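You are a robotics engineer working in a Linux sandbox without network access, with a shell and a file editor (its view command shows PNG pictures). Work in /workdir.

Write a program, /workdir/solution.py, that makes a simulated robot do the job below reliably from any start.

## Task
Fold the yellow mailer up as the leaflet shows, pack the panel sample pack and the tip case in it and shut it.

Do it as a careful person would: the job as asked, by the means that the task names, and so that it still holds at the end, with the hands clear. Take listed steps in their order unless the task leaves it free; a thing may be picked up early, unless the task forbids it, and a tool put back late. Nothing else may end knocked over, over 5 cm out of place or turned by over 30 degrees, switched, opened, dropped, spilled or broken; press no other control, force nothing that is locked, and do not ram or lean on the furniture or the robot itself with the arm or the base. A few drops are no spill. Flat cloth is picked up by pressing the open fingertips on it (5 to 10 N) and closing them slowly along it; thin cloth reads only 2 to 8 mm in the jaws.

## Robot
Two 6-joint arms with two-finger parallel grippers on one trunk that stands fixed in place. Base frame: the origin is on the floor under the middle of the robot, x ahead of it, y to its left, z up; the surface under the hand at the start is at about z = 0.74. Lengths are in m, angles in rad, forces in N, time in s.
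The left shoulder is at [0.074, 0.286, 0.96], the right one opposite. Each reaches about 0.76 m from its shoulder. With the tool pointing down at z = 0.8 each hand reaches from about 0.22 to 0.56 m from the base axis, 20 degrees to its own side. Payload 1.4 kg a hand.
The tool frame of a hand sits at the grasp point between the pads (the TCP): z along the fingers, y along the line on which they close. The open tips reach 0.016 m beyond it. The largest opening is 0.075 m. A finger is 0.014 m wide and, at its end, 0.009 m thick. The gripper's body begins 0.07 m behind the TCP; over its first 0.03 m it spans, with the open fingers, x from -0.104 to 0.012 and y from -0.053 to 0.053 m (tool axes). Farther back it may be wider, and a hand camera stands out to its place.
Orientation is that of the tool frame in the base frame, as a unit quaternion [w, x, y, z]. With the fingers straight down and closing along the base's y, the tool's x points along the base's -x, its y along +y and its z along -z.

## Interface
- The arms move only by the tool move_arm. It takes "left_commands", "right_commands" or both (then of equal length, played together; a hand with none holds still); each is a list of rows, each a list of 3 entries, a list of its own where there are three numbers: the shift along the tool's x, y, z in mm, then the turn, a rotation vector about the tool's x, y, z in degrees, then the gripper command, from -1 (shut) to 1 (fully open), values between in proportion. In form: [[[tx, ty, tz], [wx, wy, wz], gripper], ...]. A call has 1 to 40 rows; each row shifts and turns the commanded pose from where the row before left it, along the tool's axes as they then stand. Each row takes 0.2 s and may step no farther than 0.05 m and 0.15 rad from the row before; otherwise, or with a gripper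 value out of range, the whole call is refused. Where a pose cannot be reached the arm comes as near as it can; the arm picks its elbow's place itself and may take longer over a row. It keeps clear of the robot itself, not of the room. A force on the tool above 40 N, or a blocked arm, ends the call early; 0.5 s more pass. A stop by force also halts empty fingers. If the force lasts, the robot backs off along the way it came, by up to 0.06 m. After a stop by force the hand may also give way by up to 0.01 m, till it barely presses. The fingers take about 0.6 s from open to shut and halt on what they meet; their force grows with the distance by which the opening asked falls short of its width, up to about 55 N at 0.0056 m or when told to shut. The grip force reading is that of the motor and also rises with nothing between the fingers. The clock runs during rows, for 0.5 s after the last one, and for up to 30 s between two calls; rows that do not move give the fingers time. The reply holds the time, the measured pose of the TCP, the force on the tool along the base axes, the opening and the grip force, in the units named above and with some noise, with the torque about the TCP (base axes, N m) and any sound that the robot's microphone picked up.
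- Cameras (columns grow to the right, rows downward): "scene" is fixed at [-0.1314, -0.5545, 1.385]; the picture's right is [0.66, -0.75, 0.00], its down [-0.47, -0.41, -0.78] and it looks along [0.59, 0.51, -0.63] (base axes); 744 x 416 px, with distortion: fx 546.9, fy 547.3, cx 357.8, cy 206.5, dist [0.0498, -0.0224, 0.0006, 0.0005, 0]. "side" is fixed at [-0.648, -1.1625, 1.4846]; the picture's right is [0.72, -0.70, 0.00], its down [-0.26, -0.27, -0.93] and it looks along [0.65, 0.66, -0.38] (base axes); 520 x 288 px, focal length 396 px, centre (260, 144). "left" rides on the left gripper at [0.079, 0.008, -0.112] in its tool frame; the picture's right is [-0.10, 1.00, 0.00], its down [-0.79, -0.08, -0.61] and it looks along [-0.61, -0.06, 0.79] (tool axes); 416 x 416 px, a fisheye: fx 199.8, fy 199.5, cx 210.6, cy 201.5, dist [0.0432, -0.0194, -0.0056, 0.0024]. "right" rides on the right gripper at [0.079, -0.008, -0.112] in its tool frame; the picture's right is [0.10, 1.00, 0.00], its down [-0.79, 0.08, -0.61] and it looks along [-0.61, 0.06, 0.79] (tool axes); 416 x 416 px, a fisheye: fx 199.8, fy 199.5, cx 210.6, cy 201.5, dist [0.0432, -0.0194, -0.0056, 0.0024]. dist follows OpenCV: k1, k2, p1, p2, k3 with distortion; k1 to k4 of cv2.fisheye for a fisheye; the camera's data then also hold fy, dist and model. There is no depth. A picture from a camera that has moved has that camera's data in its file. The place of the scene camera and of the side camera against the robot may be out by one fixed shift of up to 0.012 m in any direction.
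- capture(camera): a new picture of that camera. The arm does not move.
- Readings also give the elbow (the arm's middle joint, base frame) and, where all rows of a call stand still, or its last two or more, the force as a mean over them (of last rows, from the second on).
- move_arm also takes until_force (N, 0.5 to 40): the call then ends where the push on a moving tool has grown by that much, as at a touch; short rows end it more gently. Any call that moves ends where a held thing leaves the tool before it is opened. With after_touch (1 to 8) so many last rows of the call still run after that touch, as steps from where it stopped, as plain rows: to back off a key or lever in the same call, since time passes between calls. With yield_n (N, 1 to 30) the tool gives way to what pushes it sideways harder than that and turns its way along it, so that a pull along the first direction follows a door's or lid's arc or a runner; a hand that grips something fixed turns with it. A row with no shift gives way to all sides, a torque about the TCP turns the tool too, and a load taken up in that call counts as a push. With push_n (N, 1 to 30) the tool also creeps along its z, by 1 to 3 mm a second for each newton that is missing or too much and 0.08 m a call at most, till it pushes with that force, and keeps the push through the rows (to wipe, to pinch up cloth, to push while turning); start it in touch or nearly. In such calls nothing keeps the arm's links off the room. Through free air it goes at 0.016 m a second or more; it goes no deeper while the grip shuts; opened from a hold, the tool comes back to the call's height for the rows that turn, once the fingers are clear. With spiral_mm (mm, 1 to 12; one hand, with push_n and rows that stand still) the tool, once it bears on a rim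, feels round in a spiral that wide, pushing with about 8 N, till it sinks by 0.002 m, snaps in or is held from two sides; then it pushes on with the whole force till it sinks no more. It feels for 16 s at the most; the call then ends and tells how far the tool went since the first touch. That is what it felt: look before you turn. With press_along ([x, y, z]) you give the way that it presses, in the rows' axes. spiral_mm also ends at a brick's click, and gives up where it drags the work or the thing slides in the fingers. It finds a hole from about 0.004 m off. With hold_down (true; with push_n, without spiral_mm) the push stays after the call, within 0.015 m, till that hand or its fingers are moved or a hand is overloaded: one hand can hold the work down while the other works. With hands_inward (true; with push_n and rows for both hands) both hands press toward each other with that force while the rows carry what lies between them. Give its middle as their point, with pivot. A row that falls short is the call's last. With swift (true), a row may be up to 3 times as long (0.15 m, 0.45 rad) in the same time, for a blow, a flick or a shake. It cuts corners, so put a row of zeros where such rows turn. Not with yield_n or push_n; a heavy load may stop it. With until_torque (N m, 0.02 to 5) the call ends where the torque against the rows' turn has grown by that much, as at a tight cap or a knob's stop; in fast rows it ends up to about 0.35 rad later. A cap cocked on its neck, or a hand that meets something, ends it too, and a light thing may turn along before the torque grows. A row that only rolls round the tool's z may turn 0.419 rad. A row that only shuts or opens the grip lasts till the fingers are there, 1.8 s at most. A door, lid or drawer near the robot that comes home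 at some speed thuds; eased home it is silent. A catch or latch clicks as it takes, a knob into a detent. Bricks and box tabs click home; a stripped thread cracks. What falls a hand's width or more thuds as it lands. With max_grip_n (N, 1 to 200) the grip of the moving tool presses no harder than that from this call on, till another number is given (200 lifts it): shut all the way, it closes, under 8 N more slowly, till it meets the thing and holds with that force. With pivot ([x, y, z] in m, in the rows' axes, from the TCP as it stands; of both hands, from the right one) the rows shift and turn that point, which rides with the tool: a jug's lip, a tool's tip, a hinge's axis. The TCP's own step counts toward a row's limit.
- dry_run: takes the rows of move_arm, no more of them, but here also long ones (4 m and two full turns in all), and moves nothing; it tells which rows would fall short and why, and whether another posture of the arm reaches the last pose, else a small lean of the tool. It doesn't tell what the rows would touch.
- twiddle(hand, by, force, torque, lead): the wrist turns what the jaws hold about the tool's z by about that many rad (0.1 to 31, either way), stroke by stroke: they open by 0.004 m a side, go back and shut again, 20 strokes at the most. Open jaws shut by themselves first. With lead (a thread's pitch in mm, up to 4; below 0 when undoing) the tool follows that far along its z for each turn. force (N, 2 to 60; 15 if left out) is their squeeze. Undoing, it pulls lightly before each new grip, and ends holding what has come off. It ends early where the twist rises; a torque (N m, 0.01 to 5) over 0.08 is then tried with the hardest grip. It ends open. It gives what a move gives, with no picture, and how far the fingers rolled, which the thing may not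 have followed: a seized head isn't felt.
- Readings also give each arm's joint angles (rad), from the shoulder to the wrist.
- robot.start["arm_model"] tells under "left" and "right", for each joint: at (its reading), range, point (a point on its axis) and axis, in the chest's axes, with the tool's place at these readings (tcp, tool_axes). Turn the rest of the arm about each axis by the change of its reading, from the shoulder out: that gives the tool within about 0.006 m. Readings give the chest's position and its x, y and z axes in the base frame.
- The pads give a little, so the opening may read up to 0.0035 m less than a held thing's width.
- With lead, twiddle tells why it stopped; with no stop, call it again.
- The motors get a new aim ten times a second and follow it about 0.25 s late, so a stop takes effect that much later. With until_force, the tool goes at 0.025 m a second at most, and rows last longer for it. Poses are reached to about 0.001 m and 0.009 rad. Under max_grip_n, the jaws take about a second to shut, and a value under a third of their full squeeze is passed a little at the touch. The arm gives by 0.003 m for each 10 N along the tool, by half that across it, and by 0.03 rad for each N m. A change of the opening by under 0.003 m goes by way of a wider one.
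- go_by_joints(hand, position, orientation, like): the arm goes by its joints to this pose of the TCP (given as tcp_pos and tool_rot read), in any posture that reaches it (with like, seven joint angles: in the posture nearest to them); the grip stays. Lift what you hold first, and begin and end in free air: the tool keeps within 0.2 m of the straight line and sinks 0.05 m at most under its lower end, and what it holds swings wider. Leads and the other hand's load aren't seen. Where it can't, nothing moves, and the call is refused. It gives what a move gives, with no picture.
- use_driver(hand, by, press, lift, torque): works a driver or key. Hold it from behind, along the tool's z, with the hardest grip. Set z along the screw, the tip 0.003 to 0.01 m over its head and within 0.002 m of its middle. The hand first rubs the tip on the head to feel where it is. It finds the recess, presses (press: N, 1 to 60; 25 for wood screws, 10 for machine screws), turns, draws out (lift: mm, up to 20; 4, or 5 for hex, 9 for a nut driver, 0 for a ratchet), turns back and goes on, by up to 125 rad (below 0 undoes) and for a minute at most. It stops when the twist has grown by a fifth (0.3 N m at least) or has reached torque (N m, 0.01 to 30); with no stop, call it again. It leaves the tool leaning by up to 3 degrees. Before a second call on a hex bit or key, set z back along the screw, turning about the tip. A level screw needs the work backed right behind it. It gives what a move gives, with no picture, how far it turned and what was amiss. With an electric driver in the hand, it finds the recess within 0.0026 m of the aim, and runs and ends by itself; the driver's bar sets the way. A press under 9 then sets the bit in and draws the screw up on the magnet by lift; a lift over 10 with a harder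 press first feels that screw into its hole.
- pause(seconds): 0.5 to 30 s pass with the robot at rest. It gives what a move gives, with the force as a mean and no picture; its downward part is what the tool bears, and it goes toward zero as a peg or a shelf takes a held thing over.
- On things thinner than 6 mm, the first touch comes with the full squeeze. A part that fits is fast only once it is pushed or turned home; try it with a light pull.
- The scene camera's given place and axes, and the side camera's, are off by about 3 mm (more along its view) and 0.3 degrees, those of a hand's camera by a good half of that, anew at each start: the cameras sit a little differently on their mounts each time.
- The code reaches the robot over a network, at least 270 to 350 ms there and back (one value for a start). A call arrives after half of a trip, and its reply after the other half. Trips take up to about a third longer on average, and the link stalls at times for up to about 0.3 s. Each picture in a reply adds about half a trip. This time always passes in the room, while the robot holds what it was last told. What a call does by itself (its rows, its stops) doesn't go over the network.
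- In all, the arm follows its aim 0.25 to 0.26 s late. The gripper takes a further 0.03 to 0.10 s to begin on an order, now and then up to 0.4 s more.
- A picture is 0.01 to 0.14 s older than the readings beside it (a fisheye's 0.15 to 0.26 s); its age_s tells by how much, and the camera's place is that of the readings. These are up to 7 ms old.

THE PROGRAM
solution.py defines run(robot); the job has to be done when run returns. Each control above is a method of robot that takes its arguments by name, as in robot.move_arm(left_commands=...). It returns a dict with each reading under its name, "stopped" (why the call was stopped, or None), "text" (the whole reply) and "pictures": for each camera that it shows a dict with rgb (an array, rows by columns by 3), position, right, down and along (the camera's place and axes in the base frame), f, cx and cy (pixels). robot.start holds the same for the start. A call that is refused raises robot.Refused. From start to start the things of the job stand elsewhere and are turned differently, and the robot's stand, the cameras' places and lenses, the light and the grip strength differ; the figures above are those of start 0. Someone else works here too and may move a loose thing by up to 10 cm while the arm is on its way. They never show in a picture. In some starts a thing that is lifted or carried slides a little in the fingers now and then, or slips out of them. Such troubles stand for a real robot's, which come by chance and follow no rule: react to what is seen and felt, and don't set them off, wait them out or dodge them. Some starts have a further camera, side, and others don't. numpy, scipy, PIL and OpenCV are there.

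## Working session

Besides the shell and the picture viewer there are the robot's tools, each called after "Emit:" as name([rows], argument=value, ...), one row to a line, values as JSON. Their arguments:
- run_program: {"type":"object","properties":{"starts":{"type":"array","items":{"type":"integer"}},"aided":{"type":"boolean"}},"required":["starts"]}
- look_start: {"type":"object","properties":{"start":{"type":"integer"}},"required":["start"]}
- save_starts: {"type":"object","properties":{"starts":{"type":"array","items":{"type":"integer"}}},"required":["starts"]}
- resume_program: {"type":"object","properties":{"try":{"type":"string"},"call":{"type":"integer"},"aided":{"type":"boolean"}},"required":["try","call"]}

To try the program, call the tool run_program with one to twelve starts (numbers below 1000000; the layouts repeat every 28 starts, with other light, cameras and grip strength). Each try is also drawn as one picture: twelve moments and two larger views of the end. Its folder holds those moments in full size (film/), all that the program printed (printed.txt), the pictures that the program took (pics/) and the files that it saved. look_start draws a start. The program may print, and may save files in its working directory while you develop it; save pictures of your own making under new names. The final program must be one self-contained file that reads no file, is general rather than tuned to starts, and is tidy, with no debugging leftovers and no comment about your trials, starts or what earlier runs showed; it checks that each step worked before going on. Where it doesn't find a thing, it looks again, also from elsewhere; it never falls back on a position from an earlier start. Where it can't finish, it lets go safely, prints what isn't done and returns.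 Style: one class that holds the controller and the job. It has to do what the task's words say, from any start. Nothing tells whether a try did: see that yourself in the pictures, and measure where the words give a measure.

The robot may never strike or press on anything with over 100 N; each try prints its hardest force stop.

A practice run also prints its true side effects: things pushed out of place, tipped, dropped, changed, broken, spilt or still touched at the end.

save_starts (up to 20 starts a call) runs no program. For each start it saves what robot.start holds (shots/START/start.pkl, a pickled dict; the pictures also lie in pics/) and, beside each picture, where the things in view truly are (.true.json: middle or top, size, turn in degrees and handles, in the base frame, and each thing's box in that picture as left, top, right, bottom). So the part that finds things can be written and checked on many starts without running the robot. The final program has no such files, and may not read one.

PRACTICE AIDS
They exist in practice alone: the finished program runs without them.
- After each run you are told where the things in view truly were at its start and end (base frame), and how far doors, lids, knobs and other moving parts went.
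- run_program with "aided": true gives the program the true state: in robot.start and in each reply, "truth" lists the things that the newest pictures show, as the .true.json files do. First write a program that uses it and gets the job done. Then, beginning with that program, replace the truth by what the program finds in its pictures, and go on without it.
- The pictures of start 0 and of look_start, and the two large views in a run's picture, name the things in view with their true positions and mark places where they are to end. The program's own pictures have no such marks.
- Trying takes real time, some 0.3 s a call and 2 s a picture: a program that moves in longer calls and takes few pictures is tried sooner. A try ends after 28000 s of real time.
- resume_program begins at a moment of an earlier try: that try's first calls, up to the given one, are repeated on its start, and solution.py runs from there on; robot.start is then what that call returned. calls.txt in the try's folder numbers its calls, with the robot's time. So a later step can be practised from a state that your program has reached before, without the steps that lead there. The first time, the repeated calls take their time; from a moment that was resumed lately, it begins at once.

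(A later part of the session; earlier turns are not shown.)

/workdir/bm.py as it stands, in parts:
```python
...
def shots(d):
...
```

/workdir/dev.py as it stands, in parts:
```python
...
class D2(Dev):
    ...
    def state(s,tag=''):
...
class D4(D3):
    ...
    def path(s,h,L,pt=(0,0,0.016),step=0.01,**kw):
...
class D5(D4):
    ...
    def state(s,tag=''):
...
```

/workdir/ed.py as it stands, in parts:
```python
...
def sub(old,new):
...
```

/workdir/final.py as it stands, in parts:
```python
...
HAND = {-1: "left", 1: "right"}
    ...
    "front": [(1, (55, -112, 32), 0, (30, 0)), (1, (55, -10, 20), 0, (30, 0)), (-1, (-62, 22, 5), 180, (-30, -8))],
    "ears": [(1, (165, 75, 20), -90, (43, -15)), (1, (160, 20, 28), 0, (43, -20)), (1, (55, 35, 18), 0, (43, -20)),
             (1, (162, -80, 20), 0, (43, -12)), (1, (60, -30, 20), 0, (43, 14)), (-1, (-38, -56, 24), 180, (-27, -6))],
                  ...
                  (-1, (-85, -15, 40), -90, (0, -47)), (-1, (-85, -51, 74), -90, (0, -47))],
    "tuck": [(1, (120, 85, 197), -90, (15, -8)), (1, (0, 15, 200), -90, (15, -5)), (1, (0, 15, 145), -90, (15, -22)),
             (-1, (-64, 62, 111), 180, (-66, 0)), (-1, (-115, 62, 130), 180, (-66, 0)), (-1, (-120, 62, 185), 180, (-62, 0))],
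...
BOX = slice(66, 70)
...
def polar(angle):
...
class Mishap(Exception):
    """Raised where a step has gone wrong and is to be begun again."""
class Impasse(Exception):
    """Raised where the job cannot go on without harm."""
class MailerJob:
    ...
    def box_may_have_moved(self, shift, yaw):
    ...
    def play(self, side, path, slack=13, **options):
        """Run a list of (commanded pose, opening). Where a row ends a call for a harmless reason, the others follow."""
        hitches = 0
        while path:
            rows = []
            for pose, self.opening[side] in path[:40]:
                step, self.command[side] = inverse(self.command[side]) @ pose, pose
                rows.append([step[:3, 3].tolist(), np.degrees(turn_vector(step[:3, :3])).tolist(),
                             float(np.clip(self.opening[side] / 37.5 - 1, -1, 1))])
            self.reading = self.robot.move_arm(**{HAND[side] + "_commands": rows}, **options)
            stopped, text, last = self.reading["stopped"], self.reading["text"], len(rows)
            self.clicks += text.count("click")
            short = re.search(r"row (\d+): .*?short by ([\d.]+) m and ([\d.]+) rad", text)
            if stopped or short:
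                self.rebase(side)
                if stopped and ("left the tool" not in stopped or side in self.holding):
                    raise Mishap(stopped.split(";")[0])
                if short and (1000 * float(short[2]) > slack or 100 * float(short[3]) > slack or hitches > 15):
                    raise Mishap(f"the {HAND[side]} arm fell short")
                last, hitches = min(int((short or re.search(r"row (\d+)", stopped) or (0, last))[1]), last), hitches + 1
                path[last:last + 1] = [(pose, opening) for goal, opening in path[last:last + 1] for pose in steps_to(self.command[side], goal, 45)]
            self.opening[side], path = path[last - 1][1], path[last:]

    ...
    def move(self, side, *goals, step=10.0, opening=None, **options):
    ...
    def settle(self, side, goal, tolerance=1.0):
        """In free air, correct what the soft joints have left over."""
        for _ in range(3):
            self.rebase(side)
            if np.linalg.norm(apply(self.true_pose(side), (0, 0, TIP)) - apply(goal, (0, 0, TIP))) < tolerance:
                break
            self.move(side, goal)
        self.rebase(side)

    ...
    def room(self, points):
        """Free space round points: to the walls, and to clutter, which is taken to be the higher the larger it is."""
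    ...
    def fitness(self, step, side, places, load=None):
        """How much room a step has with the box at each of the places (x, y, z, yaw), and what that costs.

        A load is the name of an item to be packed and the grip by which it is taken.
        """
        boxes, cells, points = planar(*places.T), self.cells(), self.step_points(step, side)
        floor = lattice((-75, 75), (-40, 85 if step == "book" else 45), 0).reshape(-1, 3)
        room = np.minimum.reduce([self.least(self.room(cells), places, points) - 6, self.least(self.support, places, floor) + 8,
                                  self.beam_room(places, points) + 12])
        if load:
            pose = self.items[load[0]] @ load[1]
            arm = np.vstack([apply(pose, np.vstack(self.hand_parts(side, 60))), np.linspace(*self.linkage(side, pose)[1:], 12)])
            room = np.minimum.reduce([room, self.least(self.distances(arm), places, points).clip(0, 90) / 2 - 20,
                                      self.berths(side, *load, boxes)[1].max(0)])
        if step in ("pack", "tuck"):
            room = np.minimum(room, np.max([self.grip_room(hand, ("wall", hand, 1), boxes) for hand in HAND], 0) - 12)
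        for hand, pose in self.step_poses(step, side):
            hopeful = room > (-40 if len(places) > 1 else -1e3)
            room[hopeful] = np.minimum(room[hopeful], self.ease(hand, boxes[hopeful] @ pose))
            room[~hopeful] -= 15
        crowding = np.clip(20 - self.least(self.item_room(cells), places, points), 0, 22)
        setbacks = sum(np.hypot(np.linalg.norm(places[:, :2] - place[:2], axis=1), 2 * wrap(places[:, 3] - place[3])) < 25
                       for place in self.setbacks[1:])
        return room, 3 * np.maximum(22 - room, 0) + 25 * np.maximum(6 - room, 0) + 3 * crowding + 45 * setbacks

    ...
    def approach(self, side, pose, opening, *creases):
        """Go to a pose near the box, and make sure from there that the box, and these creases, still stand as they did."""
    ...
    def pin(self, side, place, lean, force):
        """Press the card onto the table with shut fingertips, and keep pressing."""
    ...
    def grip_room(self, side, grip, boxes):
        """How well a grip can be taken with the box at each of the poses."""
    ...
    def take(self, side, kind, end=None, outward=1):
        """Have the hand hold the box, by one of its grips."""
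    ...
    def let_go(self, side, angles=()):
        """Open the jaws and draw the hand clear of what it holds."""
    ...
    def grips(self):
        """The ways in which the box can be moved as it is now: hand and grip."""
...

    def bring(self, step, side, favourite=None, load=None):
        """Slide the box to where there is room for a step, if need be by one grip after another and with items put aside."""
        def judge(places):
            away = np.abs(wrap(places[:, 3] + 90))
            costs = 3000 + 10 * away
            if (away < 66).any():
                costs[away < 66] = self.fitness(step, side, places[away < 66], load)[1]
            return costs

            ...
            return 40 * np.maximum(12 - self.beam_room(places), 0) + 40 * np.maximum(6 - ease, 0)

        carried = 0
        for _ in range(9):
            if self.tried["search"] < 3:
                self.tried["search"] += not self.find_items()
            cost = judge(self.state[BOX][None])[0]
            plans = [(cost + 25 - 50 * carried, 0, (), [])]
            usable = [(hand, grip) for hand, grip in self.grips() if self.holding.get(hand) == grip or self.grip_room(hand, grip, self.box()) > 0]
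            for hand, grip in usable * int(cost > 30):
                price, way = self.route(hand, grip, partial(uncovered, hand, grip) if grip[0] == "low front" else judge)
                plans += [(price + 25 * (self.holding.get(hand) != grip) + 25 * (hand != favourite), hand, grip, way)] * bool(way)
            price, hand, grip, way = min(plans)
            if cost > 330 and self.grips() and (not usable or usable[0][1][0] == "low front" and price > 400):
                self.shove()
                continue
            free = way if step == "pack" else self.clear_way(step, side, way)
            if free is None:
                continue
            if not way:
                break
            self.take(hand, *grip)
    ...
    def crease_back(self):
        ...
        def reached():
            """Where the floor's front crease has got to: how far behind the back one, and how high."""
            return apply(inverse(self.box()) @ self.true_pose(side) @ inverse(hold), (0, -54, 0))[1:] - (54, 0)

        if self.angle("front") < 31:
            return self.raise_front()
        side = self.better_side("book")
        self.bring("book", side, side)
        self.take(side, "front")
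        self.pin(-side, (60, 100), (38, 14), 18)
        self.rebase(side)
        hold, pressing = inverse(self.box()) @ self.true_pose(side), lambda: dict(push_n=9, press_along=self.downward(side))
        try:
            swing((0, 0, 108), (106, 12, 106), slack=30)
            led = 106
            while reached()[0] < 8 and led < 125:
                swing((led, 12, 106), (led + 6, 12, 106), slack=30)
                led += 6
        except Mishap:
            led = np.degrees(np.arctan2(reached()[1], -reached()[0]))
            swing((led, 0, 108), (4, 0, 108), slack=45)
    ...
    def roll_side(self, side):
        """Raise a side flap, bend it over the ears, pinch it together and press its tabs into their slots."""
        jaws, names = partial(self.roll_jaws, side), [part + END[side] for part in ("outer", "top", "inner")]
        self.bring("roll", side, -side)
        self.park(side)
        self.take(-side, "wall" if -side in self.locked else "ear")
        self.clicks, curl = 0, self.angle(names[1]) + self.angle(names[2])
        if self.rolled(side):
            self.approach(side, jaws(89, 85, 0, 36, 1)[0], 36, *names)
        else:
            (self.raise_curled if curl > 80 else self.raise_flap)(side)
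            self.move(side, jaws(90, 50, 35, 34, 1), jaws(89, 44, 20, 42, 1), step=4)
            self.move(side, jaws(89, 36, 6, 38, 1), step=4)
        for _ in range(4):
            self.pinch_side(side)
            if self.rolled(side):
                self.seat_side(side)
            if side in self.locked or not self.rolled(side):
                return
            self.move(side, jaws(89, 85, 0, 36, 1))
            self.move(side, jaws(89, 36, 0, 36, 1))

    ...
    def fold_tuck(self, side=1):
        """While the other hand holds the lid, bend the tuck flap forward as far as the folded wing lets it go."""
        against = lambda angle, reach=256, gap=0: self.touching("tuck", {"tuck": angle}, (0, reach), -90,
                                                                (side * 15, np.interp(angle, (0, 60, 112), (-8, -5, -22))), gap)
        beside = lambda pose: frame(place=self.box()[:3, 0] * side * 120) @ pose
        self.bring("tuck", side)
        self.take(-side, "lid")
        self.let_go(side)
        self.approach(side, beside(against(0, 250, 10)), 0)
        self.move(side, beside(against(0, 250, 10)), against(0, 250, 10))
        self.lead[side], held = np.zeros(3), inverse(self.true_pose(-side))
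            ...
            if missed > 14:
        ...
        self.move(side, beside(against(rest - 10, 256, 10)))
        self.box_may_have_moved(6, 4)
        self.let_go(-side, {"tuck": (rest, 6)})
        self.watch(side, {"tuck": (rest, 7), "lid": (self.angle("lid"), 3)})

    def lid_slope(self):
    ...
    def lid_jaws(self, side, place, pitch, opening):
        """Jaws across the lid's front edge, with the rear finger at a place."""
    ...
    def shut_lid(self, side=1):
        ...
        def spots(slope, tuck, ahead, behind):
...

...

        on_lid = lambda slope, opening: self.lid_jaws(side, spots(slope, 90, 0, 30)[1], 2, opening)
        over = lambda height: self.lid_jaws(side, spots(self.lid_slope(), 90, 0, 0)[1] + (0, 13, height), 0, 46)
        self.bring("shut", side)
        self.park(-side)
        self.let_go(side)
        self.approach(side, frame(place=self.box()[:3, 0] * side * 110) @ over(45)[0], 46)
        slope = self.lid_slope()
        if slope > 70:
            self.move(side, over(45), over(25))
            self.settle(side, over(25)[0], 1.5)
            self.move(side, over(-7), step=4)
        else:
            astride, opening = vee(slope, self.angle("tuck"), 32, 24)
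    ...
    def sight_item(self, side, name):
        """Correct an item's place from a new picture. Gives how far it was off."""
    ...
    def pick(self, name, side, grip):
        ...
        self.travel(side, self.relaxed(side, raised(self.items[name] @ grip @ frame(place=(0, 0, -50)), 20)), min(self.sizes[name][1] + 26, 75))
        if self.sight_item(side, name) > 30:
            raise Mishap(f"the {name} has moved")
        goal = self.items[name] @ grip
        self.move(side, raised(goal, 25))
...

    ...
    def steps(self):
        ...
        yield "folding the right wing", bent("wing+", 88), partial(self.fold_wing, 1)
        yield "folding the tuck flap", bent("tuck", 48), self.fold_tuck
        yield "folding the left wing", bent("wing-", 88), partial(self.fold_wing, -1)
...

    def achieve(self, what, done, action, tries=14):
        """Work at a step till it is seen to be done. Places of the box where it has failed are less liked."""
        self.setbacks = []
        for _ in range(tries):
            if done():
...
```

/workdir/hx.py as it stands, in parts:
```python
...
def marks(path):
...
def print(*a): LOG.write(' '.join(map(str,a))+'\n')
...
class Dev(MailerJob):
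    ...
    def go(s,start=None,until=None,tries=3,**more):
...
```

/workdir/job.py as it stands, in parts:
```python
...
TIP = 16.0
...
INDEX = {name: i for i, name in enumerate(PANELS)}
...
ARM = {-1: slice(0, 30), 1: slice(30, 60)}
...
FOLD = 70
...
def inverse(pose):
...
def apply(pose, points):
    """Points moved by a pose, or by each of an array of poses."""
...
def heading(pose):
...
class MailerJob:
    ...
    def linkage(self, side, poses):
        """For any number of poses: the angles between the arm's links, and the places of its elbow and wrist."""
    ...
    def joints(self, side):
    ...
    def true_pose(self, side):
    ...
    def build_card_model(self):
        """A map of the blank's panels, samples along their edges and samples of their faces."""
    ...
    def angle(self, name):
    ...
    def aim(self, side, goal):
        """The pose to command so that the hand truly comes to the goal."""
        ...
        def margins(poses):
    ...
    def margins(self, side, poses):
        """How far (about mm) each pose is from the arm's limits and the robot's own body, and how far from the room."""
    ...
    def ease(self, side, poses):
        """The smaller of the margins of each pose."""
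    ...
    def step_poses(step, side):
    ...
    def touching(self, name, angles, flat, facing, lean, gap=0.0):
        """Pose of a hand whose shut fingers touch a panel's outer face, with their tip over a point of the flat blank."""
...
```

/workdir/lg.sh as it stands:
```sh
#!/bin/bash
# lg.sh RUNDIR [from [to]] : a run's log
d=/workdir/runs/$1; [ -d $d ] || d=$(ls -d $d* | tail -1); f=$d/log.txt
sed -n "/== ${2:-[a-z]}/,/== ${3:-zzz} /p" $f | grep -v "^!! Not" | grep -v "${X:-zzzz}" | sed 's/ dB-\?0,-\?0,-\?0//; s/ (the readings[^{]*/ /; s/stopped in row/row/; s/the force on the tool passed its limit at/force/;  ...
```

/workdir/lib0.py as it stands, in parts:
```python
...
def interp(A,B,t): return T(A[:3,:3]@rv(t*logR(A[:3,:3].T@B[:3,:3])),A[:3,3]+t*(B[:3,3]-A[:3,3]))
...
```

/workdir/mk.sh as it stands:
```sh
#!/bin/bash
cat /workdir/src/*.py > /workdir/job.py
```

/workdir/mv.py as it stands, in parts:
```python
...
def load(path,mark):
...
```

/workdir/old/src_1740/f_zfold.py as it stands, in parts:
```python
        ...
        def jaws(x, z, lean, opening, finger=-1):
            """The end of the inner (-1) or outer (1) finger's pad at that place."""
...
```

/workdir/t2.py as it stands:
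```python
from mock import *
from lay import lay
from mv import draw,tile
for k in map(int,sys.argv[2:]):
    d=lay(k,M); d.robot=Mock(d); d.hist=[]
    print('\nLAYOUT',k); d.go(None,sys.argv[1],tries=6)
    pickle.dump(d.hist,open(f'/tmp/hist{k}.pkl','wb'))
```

```bash
cd /workdir; sed -n 160,176p runs/096_start57/calls.txt | tr '\n' ';'; ls runs/096_start57/film | tr '\n' ' '; python3 - <<'E'
from hx import *
f=open('runs/096_start57/shots.pkl','rb'); S=[]
try:
    while 1: S.append(pickle.load(f))
except EOFError: pass
m=marks('runs/096_start57'); d=Dev.__new__(Dev); d.__dict__.update(m['end']['d']); d.build_card_model()
for s in S:
    if 158<s['n']<190:
        d.reading=s['reading']; d.state=s['state']; P=d.true_pose(1)
        print(s['n'],s['by'][-3:],'q',np.round(d.joints(1),2).tolist(),'tcp',P[:3,3],'z',np.round(P[:3,2],2).tolist(),np.round(d.margins(1,P)),{k:(v[:2,3].round().tolist(),round(float(heading(v)))) for k,v in s['items'].items()})
E
python3 ed.py item_grips sight_item postures linkage solve
```

```text
160 360.6 s move_arm;161 360.9 s capture;162 366.4 s move_arm;163 369.7 s move_arm;164 370.0 s capture;165 375.5 s move_arm;166 375.8 s capture;167 379.8 s move_arm;168 380.1 s capture;169 390.8 s move_arm;170 395.7 s move_arm;171 395.9 s capture;172 398.1 s move_arm;173 400.9 s move_arm;174 403.4 s move_arm;175 404.9 s move_arm;176 406.4 s move_arm;00_0s.png 01_23s.png 02_63s.png 03_97s.png 04_145s.png 05_166s.png 06_193s.png 07_223s.png 08_253s.png 09_301s.png 10_361s.png 11_433s.png 159 ['achieve', 'recover', 'overlook'] q [0.52, 0.29, 1.52, 1.26, 1.52, 0.72] tcp [ 321.4 -119.   970.2] z [0.0, -0.0, -1.0] [ 19. 234.] {'sample pack': ([348.0, -451.0], -40)}
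161 ['crease_back', 'bring', 'find_items'] q [0.47, 0.6, 1.24, 1.23, 1.52, 0.73] tcp [ 395.3 -100.7  929. ] z [-0.0, -0.0, -1.0] [ 21. 192.] {'sample pack': ([348.0, -451.0], -40)}
164 ['crease_back', 'bring', 'find_items'] q [-0.27, -0.58, 1.92, 1.23, 1.52, 0.02] tcp [ 232.5 -345.5 1063.1] z [0.47, -0.13, -0.87] [ 23. 303.] {'sample pack': ([348.0, -451.0], -40)}
166 ['crease_back', 'bring', 'find_items'] q [-0.27, -0.58, 1.92, 1.23, 1.52, 0.02] tcp [ 232.9 -345.6 1063.3] z [0.47, -0.13, -0.87] [ 23. 303.] {'sample pack': ([348.0, -451.0], -40)}
168 ['crease_back', 'bring', 'find_items'] q [-0.27, -0.58, 1.92, 1.23, 1.52, 0.02] tcp [ 233.  -345.6 1063.3] z [0.47, -0.13, -0.87] [ 23. 303.] {'sample pack': ([348.0, -451.0], -40)}
171 ['stage', 'pick', 'sight_item'] q [0.36, 1.11, 0.75, 0.93, 1.42, 1.66] tcp [578.5 -43.  835.1] z [0.21, 0.19, -0.96] [10. 73.] {'sample pack': ([348.0, -451.0], -40)}
186 ['achieve', 'recover', 'overlook'] q [0.52, 0.28, 1.5, 1.27, 1.52, 0.71] tcp [ 324.  -120.9  975.8] z [0.01, 0.0, -1.0] [ 18. 239.] {'sample pack': ([348.0, -451.0], -40), 'tip case': ([596.0, -24.0], 108)}
    def item_grips(self, name, plain):
        """Poses of a hand that takes an item, in the item's frame, and how awkward they are. Plain ones fit into the box."""
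        reach = self.sizes[name][0] / 2 - 14
        ways = (lattice((0, 180), 0, (-6, 2, 10, 18), 0) if plain else
                lattice((0, 180), reach * np.array([0, -.4, .4, 1]), np.arange(-15, 46, 7.5), (-14, -7, 0, 7, 14))).reshape(-1, 4)
        return (np.array([planar(0, 0, 0, flip) @ tool((offset, 0, 7), 0, (lean, across)) for flip, offset, lean, across in ways]),
                np.abs(ways[:, 1:]) @ (.15, .08, .5))
    def sight_item(self, side, name):
        """Correct an item's place from a new picture. Gives how far it was off."""
        before = self.items.pop(name)
        self.last_seen[name] = before[:3, 3]
        found = self.find_item(self.snap(side), name, before)
        if not found:
            raise Mishap(f"the {name} is not where it was")
        _, pose, self.sizes[name] = found
        self.items[name] = pose @ planar(0, 0, 0, 180 * (abs(wrap(heading(pose) - heading(before))) > 90))
        return self.apart(before, self.items[name])
    def postures(self, side, poses, angles=None):
        """Joint angles for any number of poses, whether or not they are within the joints' ranges."""
        arm = self.arms[side]
        if "signs" not in arm:
            arm["angles"] = self.linkage(side, arm["hand"])[0]
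            nudged = np.array([self.forward(side, arm["zero"] + .02 * step) for step in np.eye(6)])
            arm["signs"] = np.sign(np.diag(self.linkage(side, nudged)[0] - arm["angles"]))
        return arm["zero"] + arm["signs"] * ((self.linkage(side, poses)[0] if angles is None else angles) - arm["angles"])
    def linkage(self, side, poses):
        """For any number of poses: the angles between the arm's links, and the places of its elbow and wrist."""
        arm = self.arms[side]
        foot, shoulder, elbow, knuckle, cross, flange = arm["points"]
        wrist = flange + arm["axes"][5] * ((cross - flange) @ arm["axes"][5])
        upper, fore, last = (np.linalg.norm(v) for v in (elbow - shoulder, knuckle - elbow, wrist - knuckle))
        wrist = poses[..., :3, :3] @ apply(inverse(arm["hand"]), wrist) + poses[..., :3, 3]
        bearing = np.arctan2(wrist[..., 1] - foot[1], wrist[..., 0] - foot[0])
        out = np.stack([np.cos(bearing), np.sin(bearing), 0 * bearing], -1)
        left, pointing = np.cross(UP, out), poses[..., :3, 2]
        pitch = np.arctan2((pointing * out).sum(-1), -pointing[..., 2]) - np.pi / 2
        shoulder = foot + out * np.linalg.norm((shoulder - foot)[:2]) + UP * (shoulder - foot)[2]
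        far = ((wrist - shoulder) * out).sum(-1) - last * np.cos(pitch)
        high = (wrist - shoulder)[..., 2] - last * np.sin(pitch)
        span = np.hypot(far, high)
        bend = np.arccos(np.clip((span ** 2 - upper ** 2 - fore ** 2) / (2 * upper * fore), -1, 1))
        rise = np.arctan2(high, far) + np.arctan2(fore * np.sin(bend), upper + fore * np.cos(bend))
        back = np.cross(left, pointing)
        roll = np.arctan2(-(poses[..., :3, 1] * back).sum(-1), (poses[..., :3, 0] * back).sum(-1))
        angles = [bearing, rise, bend - np.maximum(span - upper - fore, 0) / 60, pitch - rise + bend, np.arcsin((pointing * left).sum(-1)), roll]
        elbow = shoulder + upper * (out * np.cos(rise)[..., None] + UP * np.sin(rise)[..., None])
        return np.stack(angles, -1), elbow, wrist
    def solve(self, side, goal, joints, margin=0.03):
        """Joint angles nearest to a pose, and by how much (about mm) they miss it."""
        low, high = self.arms[side]["range"].T
        miss = np.inf
        for _ in range(40):
            pose, points, axes = self.skeleton(side, joints)
            error = np.r_[goal[:3, 3] - pose[:3, 3], 200 * turn_vector(goal[:3, :3] @ pose[:3, :3].T)]
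            before, miss = miss, np.linalg.norm(error)
            if miss < 0.02 or abs(before - miss) < 0.01:
                break
            jacobian = np.vstack([np.cross(axes, pose[:3, 3] - points).T, 200 * axes.T])
            step = np.linalg.solve(jacobian.T @ jacobian + 30 * np.eye(6), jacobian.T @ error)
            joints = np.clip(joints + step * min(1, 0.4 / np.abs(step).max()), low + margin, high - margin)
        return joints, miss
```

```bash
cd /workdir; python3 ed.py corrected weight_torques true_pose | grep -v '"""'; python3 - <<'E'
from hx import *
for run,side,box in (('096_start80',-1,'fbw2'),('096_start56',-1,'flbe2'),('094_start28',-1,'flbe2'),('094_start34',1,'ftf2'),('096_start57',1,'fbw2')):
    m=marks('runs/'+run); d=Dev.__new__(Dev); d.__dict__.update(m[box]['d']); d.build_card_model()
    step={'fbw2':'book','flbe2':'ears','ftf2':'tuck'}[box]; s=1 if step!='ears' else -1
    print(run,'foot',d.state[ARM[side]][18:21].round(),'off',np.round(d.state[ARM[side]][:6],3).tolist(), 'range',np.round(d.arms[side]['range'][2],2).tolist(), 'zero', round(d.arms[side]['zero'][2],2), round(d.arms[side]['angles'][2],2))
    for hand,pose in d.step_poses(step,s):
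        if hand==side:
            P=d.box()@pose; C=d.aim(side,P); print('  ease %.0f bend %.2f cmd bend %.2f ease %.0f'%(d.ease(side,P),d.linkage(side,P)[0][2],d.linkage(side,C)[0][2],d.ease(side,C)))
E
```

```text
    def corrected(self, side, joints, torques, state):
        beyond, foot = self.arm_errors(side, joints, torques, state)
        return foot @ self.forward(side, joints + beyond)
    def weight_torques(self, side, joints):
        pose, points, axes = self.skeleton(side, joints)
        middles = [(points[1] + points[2]) / 2, (points[2] + points[3]) / 2, (points[3] + points[4]) / 2,
                   points[5], apply(pose, (-44, 0, -90))]
        torques = np.zeros(6)
        for link, (mass, middle) in enumerate(zip((1.5, 1.0, .45, .4, .6), middles), 2):
            lever = (middle - points[:link]) / 1000
            torques[:link] -= 9.8 * mass * (axes[:link, 0] * lever[:, 1] - axes[:link, 1] * lever[:, 0])
        return torques
    def true_pose(self, side):
        joints = self.joints(side)
        return self.corrected(side, joints, self.weight_torques(side, joints), self.state)
096_start80 foot [-9.  1.  1.] off [0.003, -0.007, -0.007, -0.001, 0.02, -0.036] range [0.03, 3.05] zero 1.58 1.34
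  ease -25 bend -0.14 cmd bend -0.29 ease -34
  ease 39 bend 0.97 cmd bend 0.92 ease 35
096_start56 foot [-4.  0.  2.] off [0.002, 0.005, 0.004, -0.002, 0.004, 0.025] range [0.03, 3.05] zero 1.39 1.15
  ease 11 bend 0.48 cmd bend 0.42 ease 7
  ease 61 bend 1.47 cmd bend 1.45 ease 61
  ease 52 bend 1.20 cmd bend 1.18 ease 51
  ease 13 bend 1.82 cmd bend 1.80 ease 20
  ease 9 bend 0.45 cmd bend 0.40 ease 5
094_start28 foot [-5.  0.  3.] off [0.004, 0.003, 0.004, -0.001, 0.006, 0.02] range [0.03, 3.05] zero 1.44 1.2
  ease 19 bend 0.63 cmd bend 0.58 ease 16
  ease 61 bend 1.51 cmd bend 1.49 ease 60
  ease 52 bend 1.21 cmd bend 1.19 ease 51
  ease 9 bend 1.85 cmd bend 1.83 ease 16
  ease 13 bend 0.53 cmd bend 0.48 ease 10
094_start34 foot [-2. -1.  1.] off [-0.003, 0.008, 0.001, -0.014, -0.036, -0.057] range [0.03, 3.05] zero 1.5 1.26
  ease 28 bend 0.79 cmd bend 0.77 ease 27
  ease 23 bend 0.69 cmd bend 0.67 ease 21
  ease 59 bend 1.32 cmd bend 1.31 ease 58
096_start57 foot [ 4. -1. -1.] off [-0.003, -0.001, 0.002, 0.065, 0.038, -0.026] range [0.03, 3.05] zero 1.6 1.36
  ease -23 bend 2.12 cmd bend 2.12 ease -18
  ease 71 bend 1.62 cmd bend 1.62 ease 76
  ease 58 bend 1.96 cmd bend 1.96 ease 60
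  ease 53 bend 1.97 cmd bend 1.97 ease 56
```

```bash
cd /workdir; W=170 ./lg.sh 094_start34 ftf ftf2 | tail -8; python3 - <<'E'
from hx import *
f=open('runs/096_start80/shots.pkl','rb'); S=[]
try:
    while 1: S.append(pickle.load(f))
except EOFError: pass
for s in S:
    if 165<s['n']<195: t=s['things']['yellow mailer']; print(s['n'],s['by'][-3:],np.round(np.array(t['centre'])*1000)[:2],t['yaw'],t['tilt'],s['ang']['front'])
m=marks('runs/096_start56'); d=Dev.__new__(Dev); d.__dict__.update(m['flbe2']['d']); d.build_card_model()
print('back',d.angle('back'))
for b in (58,65,72):
  for ang,gap,sh in ((0,10,40),(0,8,0),(15,0,0),(30,0,0)):
    P=inverse(d.box())@d.touching('back ear+',{'back ear+':ang,'back':b if gap>6 else np.interp(ang,(0,25),(b,84))},(123,82),-90,(43,-15),gap); print(b,ang,apply(P,(0,0,TIP))+(sh,0,0),end=' | ')
  print()
E
```

```text
   see#626 watch  t+78/90 lid90/96 tuck95/82 
   see#628 act wrong0.10 [(155, 0.101), (151, 0.105), (130, 0.105)] t+78/90 lid90/96 tuck95/82 [-10.   0.  -0.]
   see#631 act  t+78/90 lid87/96 tuck95/82 
  SHORT#632 left  1 is at the shoulder); short by 0.004 m and 0.0 {recover/let_go [-158, -67, 259] bend1.00 own-5 room118 arm365}
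  SHORT#633 left  1 is at the shoulder); short by 0.014 m and 0.0 {recover/let_go [-158, -67, 260] bend1.00 own-5 room118 arm366}
   see#635 watch  lid86/96 tuck95/82 
!! The mailer is folded, packed and shut.
== end call 636 t 1484 w 1825 rss 290
173 ['watch', 'look', 'look'] [ 375. -133.] -94.0 3 86.5
175 ['watch', 'look', 'look'] [ 352. -130.] -94.0 4 84.4
178 ['watch', 'look', 'look'] [ 362. -131.] -95.0 0 51.8
180 ['watch', 'look', 'look'] [ 362. -131.] -95.0 0 51.8
189 ['watch', 'look', 'look'] [ 365. -132.] -95.0 3 85.9
191 ['watch', 'look', 'look'] [ 364. -132.] -95.0 3 86.0
back 64.71455117464377Traceback (most recent call last):
  File "<stdin>", line 12, in <module>
TypeError: print() got an unexpected keyword argument 'end'
```

```bash
cd /workdir; W=170 ./lg.sh 094_start34 ftf flw | grep "SHORT\|room\|!!" | head -8; python3 - <<'E'
from hx import *
m=marks('runs/096_start56'); d=Dev.__new__(Dev); d.__dict__.update(m['flbe2']['d']); d.build_card_model()
for b in (58,65,72):
    o=[]
    for ang,gap,sh in ((0,10,40),(0,8,0),(15,0,0),(30,0,0)):
        P=inverse(d.box())@d.touching('back ear+',{'back ear+':ang,'back':b if gap>6 else np.interp(ang,(0,25),(b,84))},(123,82),-90,(43,-15),gap); o+=[(apply(P,(0,0,TIP))+(sh,0,0)).round().tolist()]
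    print(b,o)
m=marks('runs/094_start34'); d=Dev.__new__(Dev); d.__dict__.update(m['ftf']['d']); d.build_card_model()
print(d.angle('back'),d.angle('lid'))
for a,r,g in ((0,250,10),(22,256,0),(42,256,0),(60,256,0),(78,256,0),(107,256,0)):
    P=inverse(d.box())@d.touching("tuck", {"tuck": a}, (0, r), -90,(15, np.interp(a, (0, 60, 112), (-8, -5, -22))), g); print(a,apply(P,(0,0,TIP)).round())
E
cat runs/094_*/log.txt runs/093_*/log.txt runs/092_*/log.txt | grep -B3 "fell short" | grep -o "{[a-z_]*/[a-z_]*\|{[a-z_]* " | sort | uniq -c | sort -rn | head
```

```text
room tuck 23 [414.   0. 741. -96.] #468 
  SHORT#480 right 1 is at the shoulder); short by 0.009 m and 0.0 {fold_tuck [49, 105, 192] bend0.19 own-7 room195 arm131}
  SHORT#481 right 1 is at the shoulder); short by 0.016 m and 0.017 {fold_tuck [47, 103, 191] bend0.19 own-7 room195 arm129}
!! the right arm fell short.
  SHORT#482 right 1 is at the shoulder); short by 0.013 m and 0.0 {recover/let_go [54, 96, 210] bend0.18 own-7 room213 arm143}
  SHORT#483 right 1 is at the shoulder); short by 0.021 m and 0.0 {recover/let_go [58, 93, 218] bend0.21 own-5 room221 arm150}
  SHORT#484 right 1 is at the shoulder); short by 0.029 m and 0.017 {recover/let_go [57, 94, 222] bend0.20 own-6 room225 arm152}
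room tuck 23 [413.   3. 741. -96.] #494 
58 [[163.0, 103.0, 4.0], [123.0, 102.0, 5.0], [127.0, 70.0, 26.0], [124.0, 49.0, 30.0]]
65 [[163.0, 99.0, 11.0], [123.0, 97.0, 12.0], [126.0, 67.0, 27.0], [124.0, 49.0, 30.0]]
72 [[163.0, 93.0, 18.0], [123.0, 91.0, 19.0], [126.0, 65.0, 28.0], [124.0, 49.0, 30.0]]
87.27764848888106 -6.131549977256519
0 [ -0. 104. 192.]
22 [ -0.  73. 203.]
42 [ -0.  59. 201.]
60 [ -0.  48. 194.]
78 [  0.  40. 184.]
107 [  0.  34. 163.]
      9 {fold_ear/push_ear
      5 {fold_tuck 
      3 {roll_side/pinch_side
      3 {park/let_go
      3 {pack/pick
      3 {approach/travel
      2 {shove/nudge
      2 {pull_out/push_stand
      2 {fold_tuck/grip_lid
```

```bash
cd /workdir; python3 - <<'E'
from hx import *
o=[]
for r in sorted(glob.glob('runs/09[234]_start*')):
    try: m=marks(r)
    except Exception: continue
    if 'sl' not in m: continue
    g=lambda k,n:(round(m[k]['d']['state'][FOLD+INDEX[n]]),round(m[k]['ang'].get(n,0)))
    o.append('%s t%s>%s sl%d/%d%s'%(r[7:8]+r[14:],'%d/%d'%g('flw','tuck'),'%d/%d'%g('sl','tuck'),*(180-np.add(g('sl','lid'),g('sl','back'))),' X' if 'sl2' in m else ''))
print('; '.join(o))
E
```

```text
20 t66/67>69/69 sl95/93; 213 t65/66>68/68 sl94/92; 216 t64/64>63/60 sl97/95; 218 t64/67>63/114 sl94/87 X; 219 t65/65>62/62 sl95/93; 22 t65/65>64/64 sl95/94; 225 t67/66>67/66 sl97/96; 25 t65/65>66/66 sl92/93; 330 t66/66>61/58 sl96/95; 336 t62/64>61/64 sl88/90; 337 t61/62>57/56 sl91/91; 339 t62/62>56/54 sl93/92; 346 t62/62>55/50 sl98/96; 348 t62/63>68/68 sl95/96; 351 t62/63>59/50 sl90/90; 354 t65/66>65/66 sl92/92; 355 t62/62>61/61 sl95/94; 428 t60/61>60/60 sl93/92; 429 t62/61>60/61 sl94/95; 433 t61/61>61/61 sl94/93; 434 t64/63>64/63 sl95/97; 438 t64/65>60/61 sl93/94; 440 t63/63>63/62 sl94/94; 441 t60/60>59/60 sl93/93; 442 t60/59>60/59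 sl96/96; 444 t61/62>58/58 sl91/91; 445 t59/61>58/61 sl91/91; 447 t63/62>62/62 sl93/94; 450 t62/62>62/62 sl93/92
```

```bash
cd /workdir; cp -r src old/src_095; cp final.py old/final_095.py; cat > e_.py <<'E'
from ed import *
sub('''"ears": [(1, (165, 75, 20), -90, (43, -15)),''','''"ears": [(1, (163, 96, 16), -90, (43, -15)),''')
sub('''"tuck": [(1, (120, 85, 197), -90, (15, -8)), (1, (0, 15, 200), -90, (15, -5)),''','''"tuck": [(1, (120, 100, 194), -90, (15, -8)), (1, (0, 100, 194), -90, (15, -8)),''')
sub('''            room[hopeful] = np.minimum(room[hopeful], self.ease(hand, boxes[hopeful] @ pose))''',
'''            room[hopeful] = np.minimum(room[hopeful], self.ease(hand, boxes[hopeful] @ pose) - min(6 * self.tried["short"], 12))''')
sub('''                    raise Mishap(f"the {HAND[side]} arm fell short")''','''                    self.tried["short"] += 1
                    raise Mishap(f"the {HAND[side]} arm fell short")''')
sub('''        self.setbacks = []
        for _ in range(tries):''','''        self.setbacks, self.tried["short"] = [], 0
        for _ in range(tries):''')
sub('''    def bring(self, step, side, favourite=None, load=None):''','''    def bring(self, step, side, favourite=None, load=None, regrip=True):''')
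sub('''            usable = [(hand, grip) for hand, grip in self.grips() if self.holding.get(hand) == grip or self.grip_room(hand, grip, self.box()) > 0]''',
'''            usable = [(hand, grip) for hand, grip in self.grips()
                      if self.holding.get(hand) == grip or regrip and self.grip_room(hand, grip, self.box()) > 0]''')
sub('''            if cost > 330 and self.grips() and (not''','''            if cost > 330 and regrip and self.grips() and (not''')
sub('''        self.take(side, "front")
        self.pin(''','''        self.take(side, "front")
        if self.fitness("book", side, self.state[BOX][None])[0] < 5:
            self.bring("book", side, side, regrip=False)
            self.take(side, "front")
        self.pin(''')
sub('''        if self.sight_item(side, name) > 30:
            raise Mishap(f"the {name} has moved")
        goal = self.items[name] @ grip''','''        room = min(self.ease(side, self.items[name] @ grip), 4)
        if self.sight_item(side, name) > 30 or self.ease(side, self.items[name] @ grip) < room - 5:
            raise Mishap(f"the {name} has moved")
        goal = self.items[name] @ grip''')
sub('''        """In free air, correct what the soft joints have left over."""
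''','''        """In free air, correct what the soft joints have left over."""
        if self.linkage(side, self.aim(side, goal))[0][2] < .05:
            raise Mishap(f"the {HAND[side]} arm would be stretched")
''')
sub('''            self.approach(side, jaws(89, 85, 0, 36, 1)[0], 36, *names)
''','''            self.approach(side, jaws(96, 85, 0, 44, 1)[0], 44, *names)
            self.move(side, jaws(96, 85, 0, 44, 1), jaws(95, 42, 0, 43, 1))
''')
sub('''            self.move(side, jaws(89, 85, 0, 36, 1))
            self.move(side, jaws(89, 36, 0, 36, 1))''','''            self.move(side, jaws(96, 85, 0, 44, 1))
            self.move(side, jaws(95, 42, 0, 43, 1))''')
sub('''        self.box_may_have_moved(6, 4)
        self.let_go(-side, {"tuck"''','''        self.tried["tuck crease"] += 1
        self.box_may_have_moved(6, 4)
        self.let_go(-side, {"tuck"''')
sub('''bent("tuck", 48), self.fold_tuck''','''lambda: self.angle("tuck") > (56 if self.tried["tuck crease"] < 3 else 46), self.fold_tuck''')
sub('''        over = lambda height: self.lid_jaws(side, spots(self.lid_slope(), 90, 0, 0)[1] + (0, 13, height), 0, 46)
''','''        over = lambda height, opening=46: self.lid_jaws(side, spots(self.lid_slope(), 90, 0, 0)[1] + (0, 13, height), 0, opening)
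        if self.angle("tuck") < 25 and self.lid_slope() < 70:
            raise Impasse("the tuck flap has been pressed flat")
''')
sub('''over(45)[0], 46)
        slope = self.lid_slope()
        if slope > 70:
            self.move(side, over(45), over(25))
            self.settle(side, over(25)[0], 1.5)
            self.move(side, over(-7), step=4)
''','''over(50)[0], 46, "tuck", "lid")
        slope = self.lid_slope()
        if slope > 70:
            up, ahead = 53.6 * polar(self.angle("tuck") + 84 - slope)
            height, opening = np.clip(up + 4, 25, 52), np.clip(ahead + 5, 28, 46)
            self.move(side, over(52), over(52, opening), over(height, opening))
            self.settle(side, over(height, opening)[0], 1.5)
            self.move(side, over(20, opening / 2 + 23), over(-7), step=4)
''')
E
python3 e_.py; python3 ed.py find_items pack set_down check_hold | grep -v '^\s*$'
```

```text
    def find_items(self):
        """Look for items whose place is not known: where they were last, all over the table and round the box. Tells whether all are found."""
        views = lambda spots, height: (self.view_of(spot, height) for spot in spots)
        missing = lambda: set(ITEMS) - set(self.items) - self.packed
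        places = chain(views([self.last_seen[name] for name in missing() & set(self.last_seen)], 170), self.viewpoints(),
                       views(apply(self.box(), [(0, 0, 0), (130, 200, 0), (-130, 200, 0), (250, 0, 0), (-250, 0, 0)]), 200))
        shots = []
        while missing():
            side, pose = next(places, (0, None))
            if not side:
                self.note_items(shots)
                return not missing()
            self.park(-side)
            self.let_go(side)
            if min(self.ease(side, pose), self.hand_room(side, pose, 75)) > -8:
                self.travel(side, pose, 75)
                shots.append(self.snap(side))
                self.note_items(shots[-1:], .62)
        return True
    def pack(self, name):
        if not self.find_items() and name not in self.items:
            raise Mishap(f"the {name} is not in sight")
        if self.inside(self.items[name], name):
            return self.packed.add(name)
        room, side, grip = self.best_grip(name, True, "mailer")
        if room >= 3:
            self.bring("pack", side, load=(name, grip))
        for side in HAND:
            self.park(side)
        room, side, grip = self.best_grip(name, True)
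        if room < 3 and self.stage(name, self.distances(apply(self.box(), self.footprint(1))) - 70):
            return
        berths, rooms = self.berths(side, name, grip, self.box())
        berth = berths[rooms.argmax()]
        self.pick(name, side, grip)
        self.rise(side, 100)
        self.approach(side, self.box() @ berth @ frame(place=(0, 0, -92)), 0)
        self.check_hold(side)
        self.items[name] = self.box() @ planar(*BERTHS[name][0][:2], CARD, 0)
        self.set_down(side, self.box() @ berth, 105, 8)
        self.stay(side, 3, 75)
        self.watch(side)
        self.sight_item(side, name)
        self.note("packed %s" % (inverse(self.box()) @ self.items[name])[:2, 3].round())
        if self.inside(self.items[name], name):
            self.packed.add(name)
    def set_down(self, side, goal, back, spread):
        """Lower the item in hand to a pose, open the jaws by `spread` and draw them back."""
        name = self.holding[side][0]
        self.move(side, goal @ frame(place=(0, 0, -20)), step=12)
        self.settle(side, goal @ frame(place=(0, 0, -20)), 1.5)
        self.move(side, goal, step=6)
        self.note("down", side)
        if self.true_pose(side)[2, 3] > goal[2, 3] + 14:
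            raise Mishap(f"the {name} does not go down")
        del self.holding[side]
        self.stay(side, 4, self.sizes[name][1] + spread, max_grip_n=200)
        self.rebase(side)
        self.move(side, self.true_pose(side) @ frame(place=(0, 0, -back)), step=15)
    def check_hold(self, side):
        if not self.holds(side):
            raise Mishap(f"the {self.holding[side][0]} is not in the {HAND[side]} hand")
```

```bash
cd /workdir; cat tt.sh; time W=260 ./tt.sh sl 24 0 6 25 2>&1 | tail -30
```

```text
#!/bin/bash
# tt.sh UNTIL layouts.. : mock runs on two cores
export MALLOC_TRIM_THRESHOLD_=1000000000 MALLOC_MMAP_THRESHOLD_=1000000000 OPENBLAS_NUM_THREADS=1
u=$1; shift; n=$(( ($#+1)/2 ))
if [ $# -gt 0 ]; then timeout 550 python3 t2.py $u ${@:1:$n} > /tmp/a.out 2>&1 &
timeout 550 python3 t2.py $u ${@:$((n+1))} > /tmp/b.out 2>&1; wait; fi
cat /tmp/a.out /tmp/b.out | grep -v "^While\|^Not done" | sed 's/!! Not done.*//; s/ fm:0.*//; s/While [^:]*://' | tr -d '\n' | sed "s/LAYOUT/\nL/g; s/  */ /g; s/\.\.*/./g; s/\['[^]]*\]//g; s/approach.travel/app/g; s/, /,/g" | cut -c1-${W:-600}; echo

L 24.rfw2 .c+ c+ .c+ .c- .c- .c- .c- .c- .c+ .c+ .
L 0.rfw2 .c+ c+ .c+ .c- .c- .c+ .c+ .c- .c- .c+ .c+ .
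L 6.rfw2 .c- c- .<lack 13>.c+ .c- .c- .c+ .c- .c- .c+ .c+ .Traceback (most recent call last): File "/workdir/t2.py",line 5,in <module> d=lay(k,M); d.robot=Mock(d); d.hist=[] File "/workdir/lay.py",line 14,in lay f=open(f'/workdir/runs/{SRC[k][0][:3]}_start{SRC

real	2m16.741s
user	3m5.900s
sys	0m3.625s
```

```bash
cd /workdir; cat > solution.py <<'E'
import sys; sys.path.insert(0,'/workdir')
from hx import *
def run(robot):
    d=Dev(robot); d.hush=('swing106','swing112','swing134','swing140','swing144','swing92','swing55','swing30','swing6','shut','left','pinned','placed','raised','upright','picked','down','wall','astride'); d.go(tries=7,fb=1,sl=3)
E
cp solution.py stub.py; grep -n "^import\|^from" hx.py | head; ./mk.sh
```

```text
2:import resource,sys,pickle,glob,copy,types,os,ctypes,time
5:from job import *
50:import job,builtins,traceback,time
```

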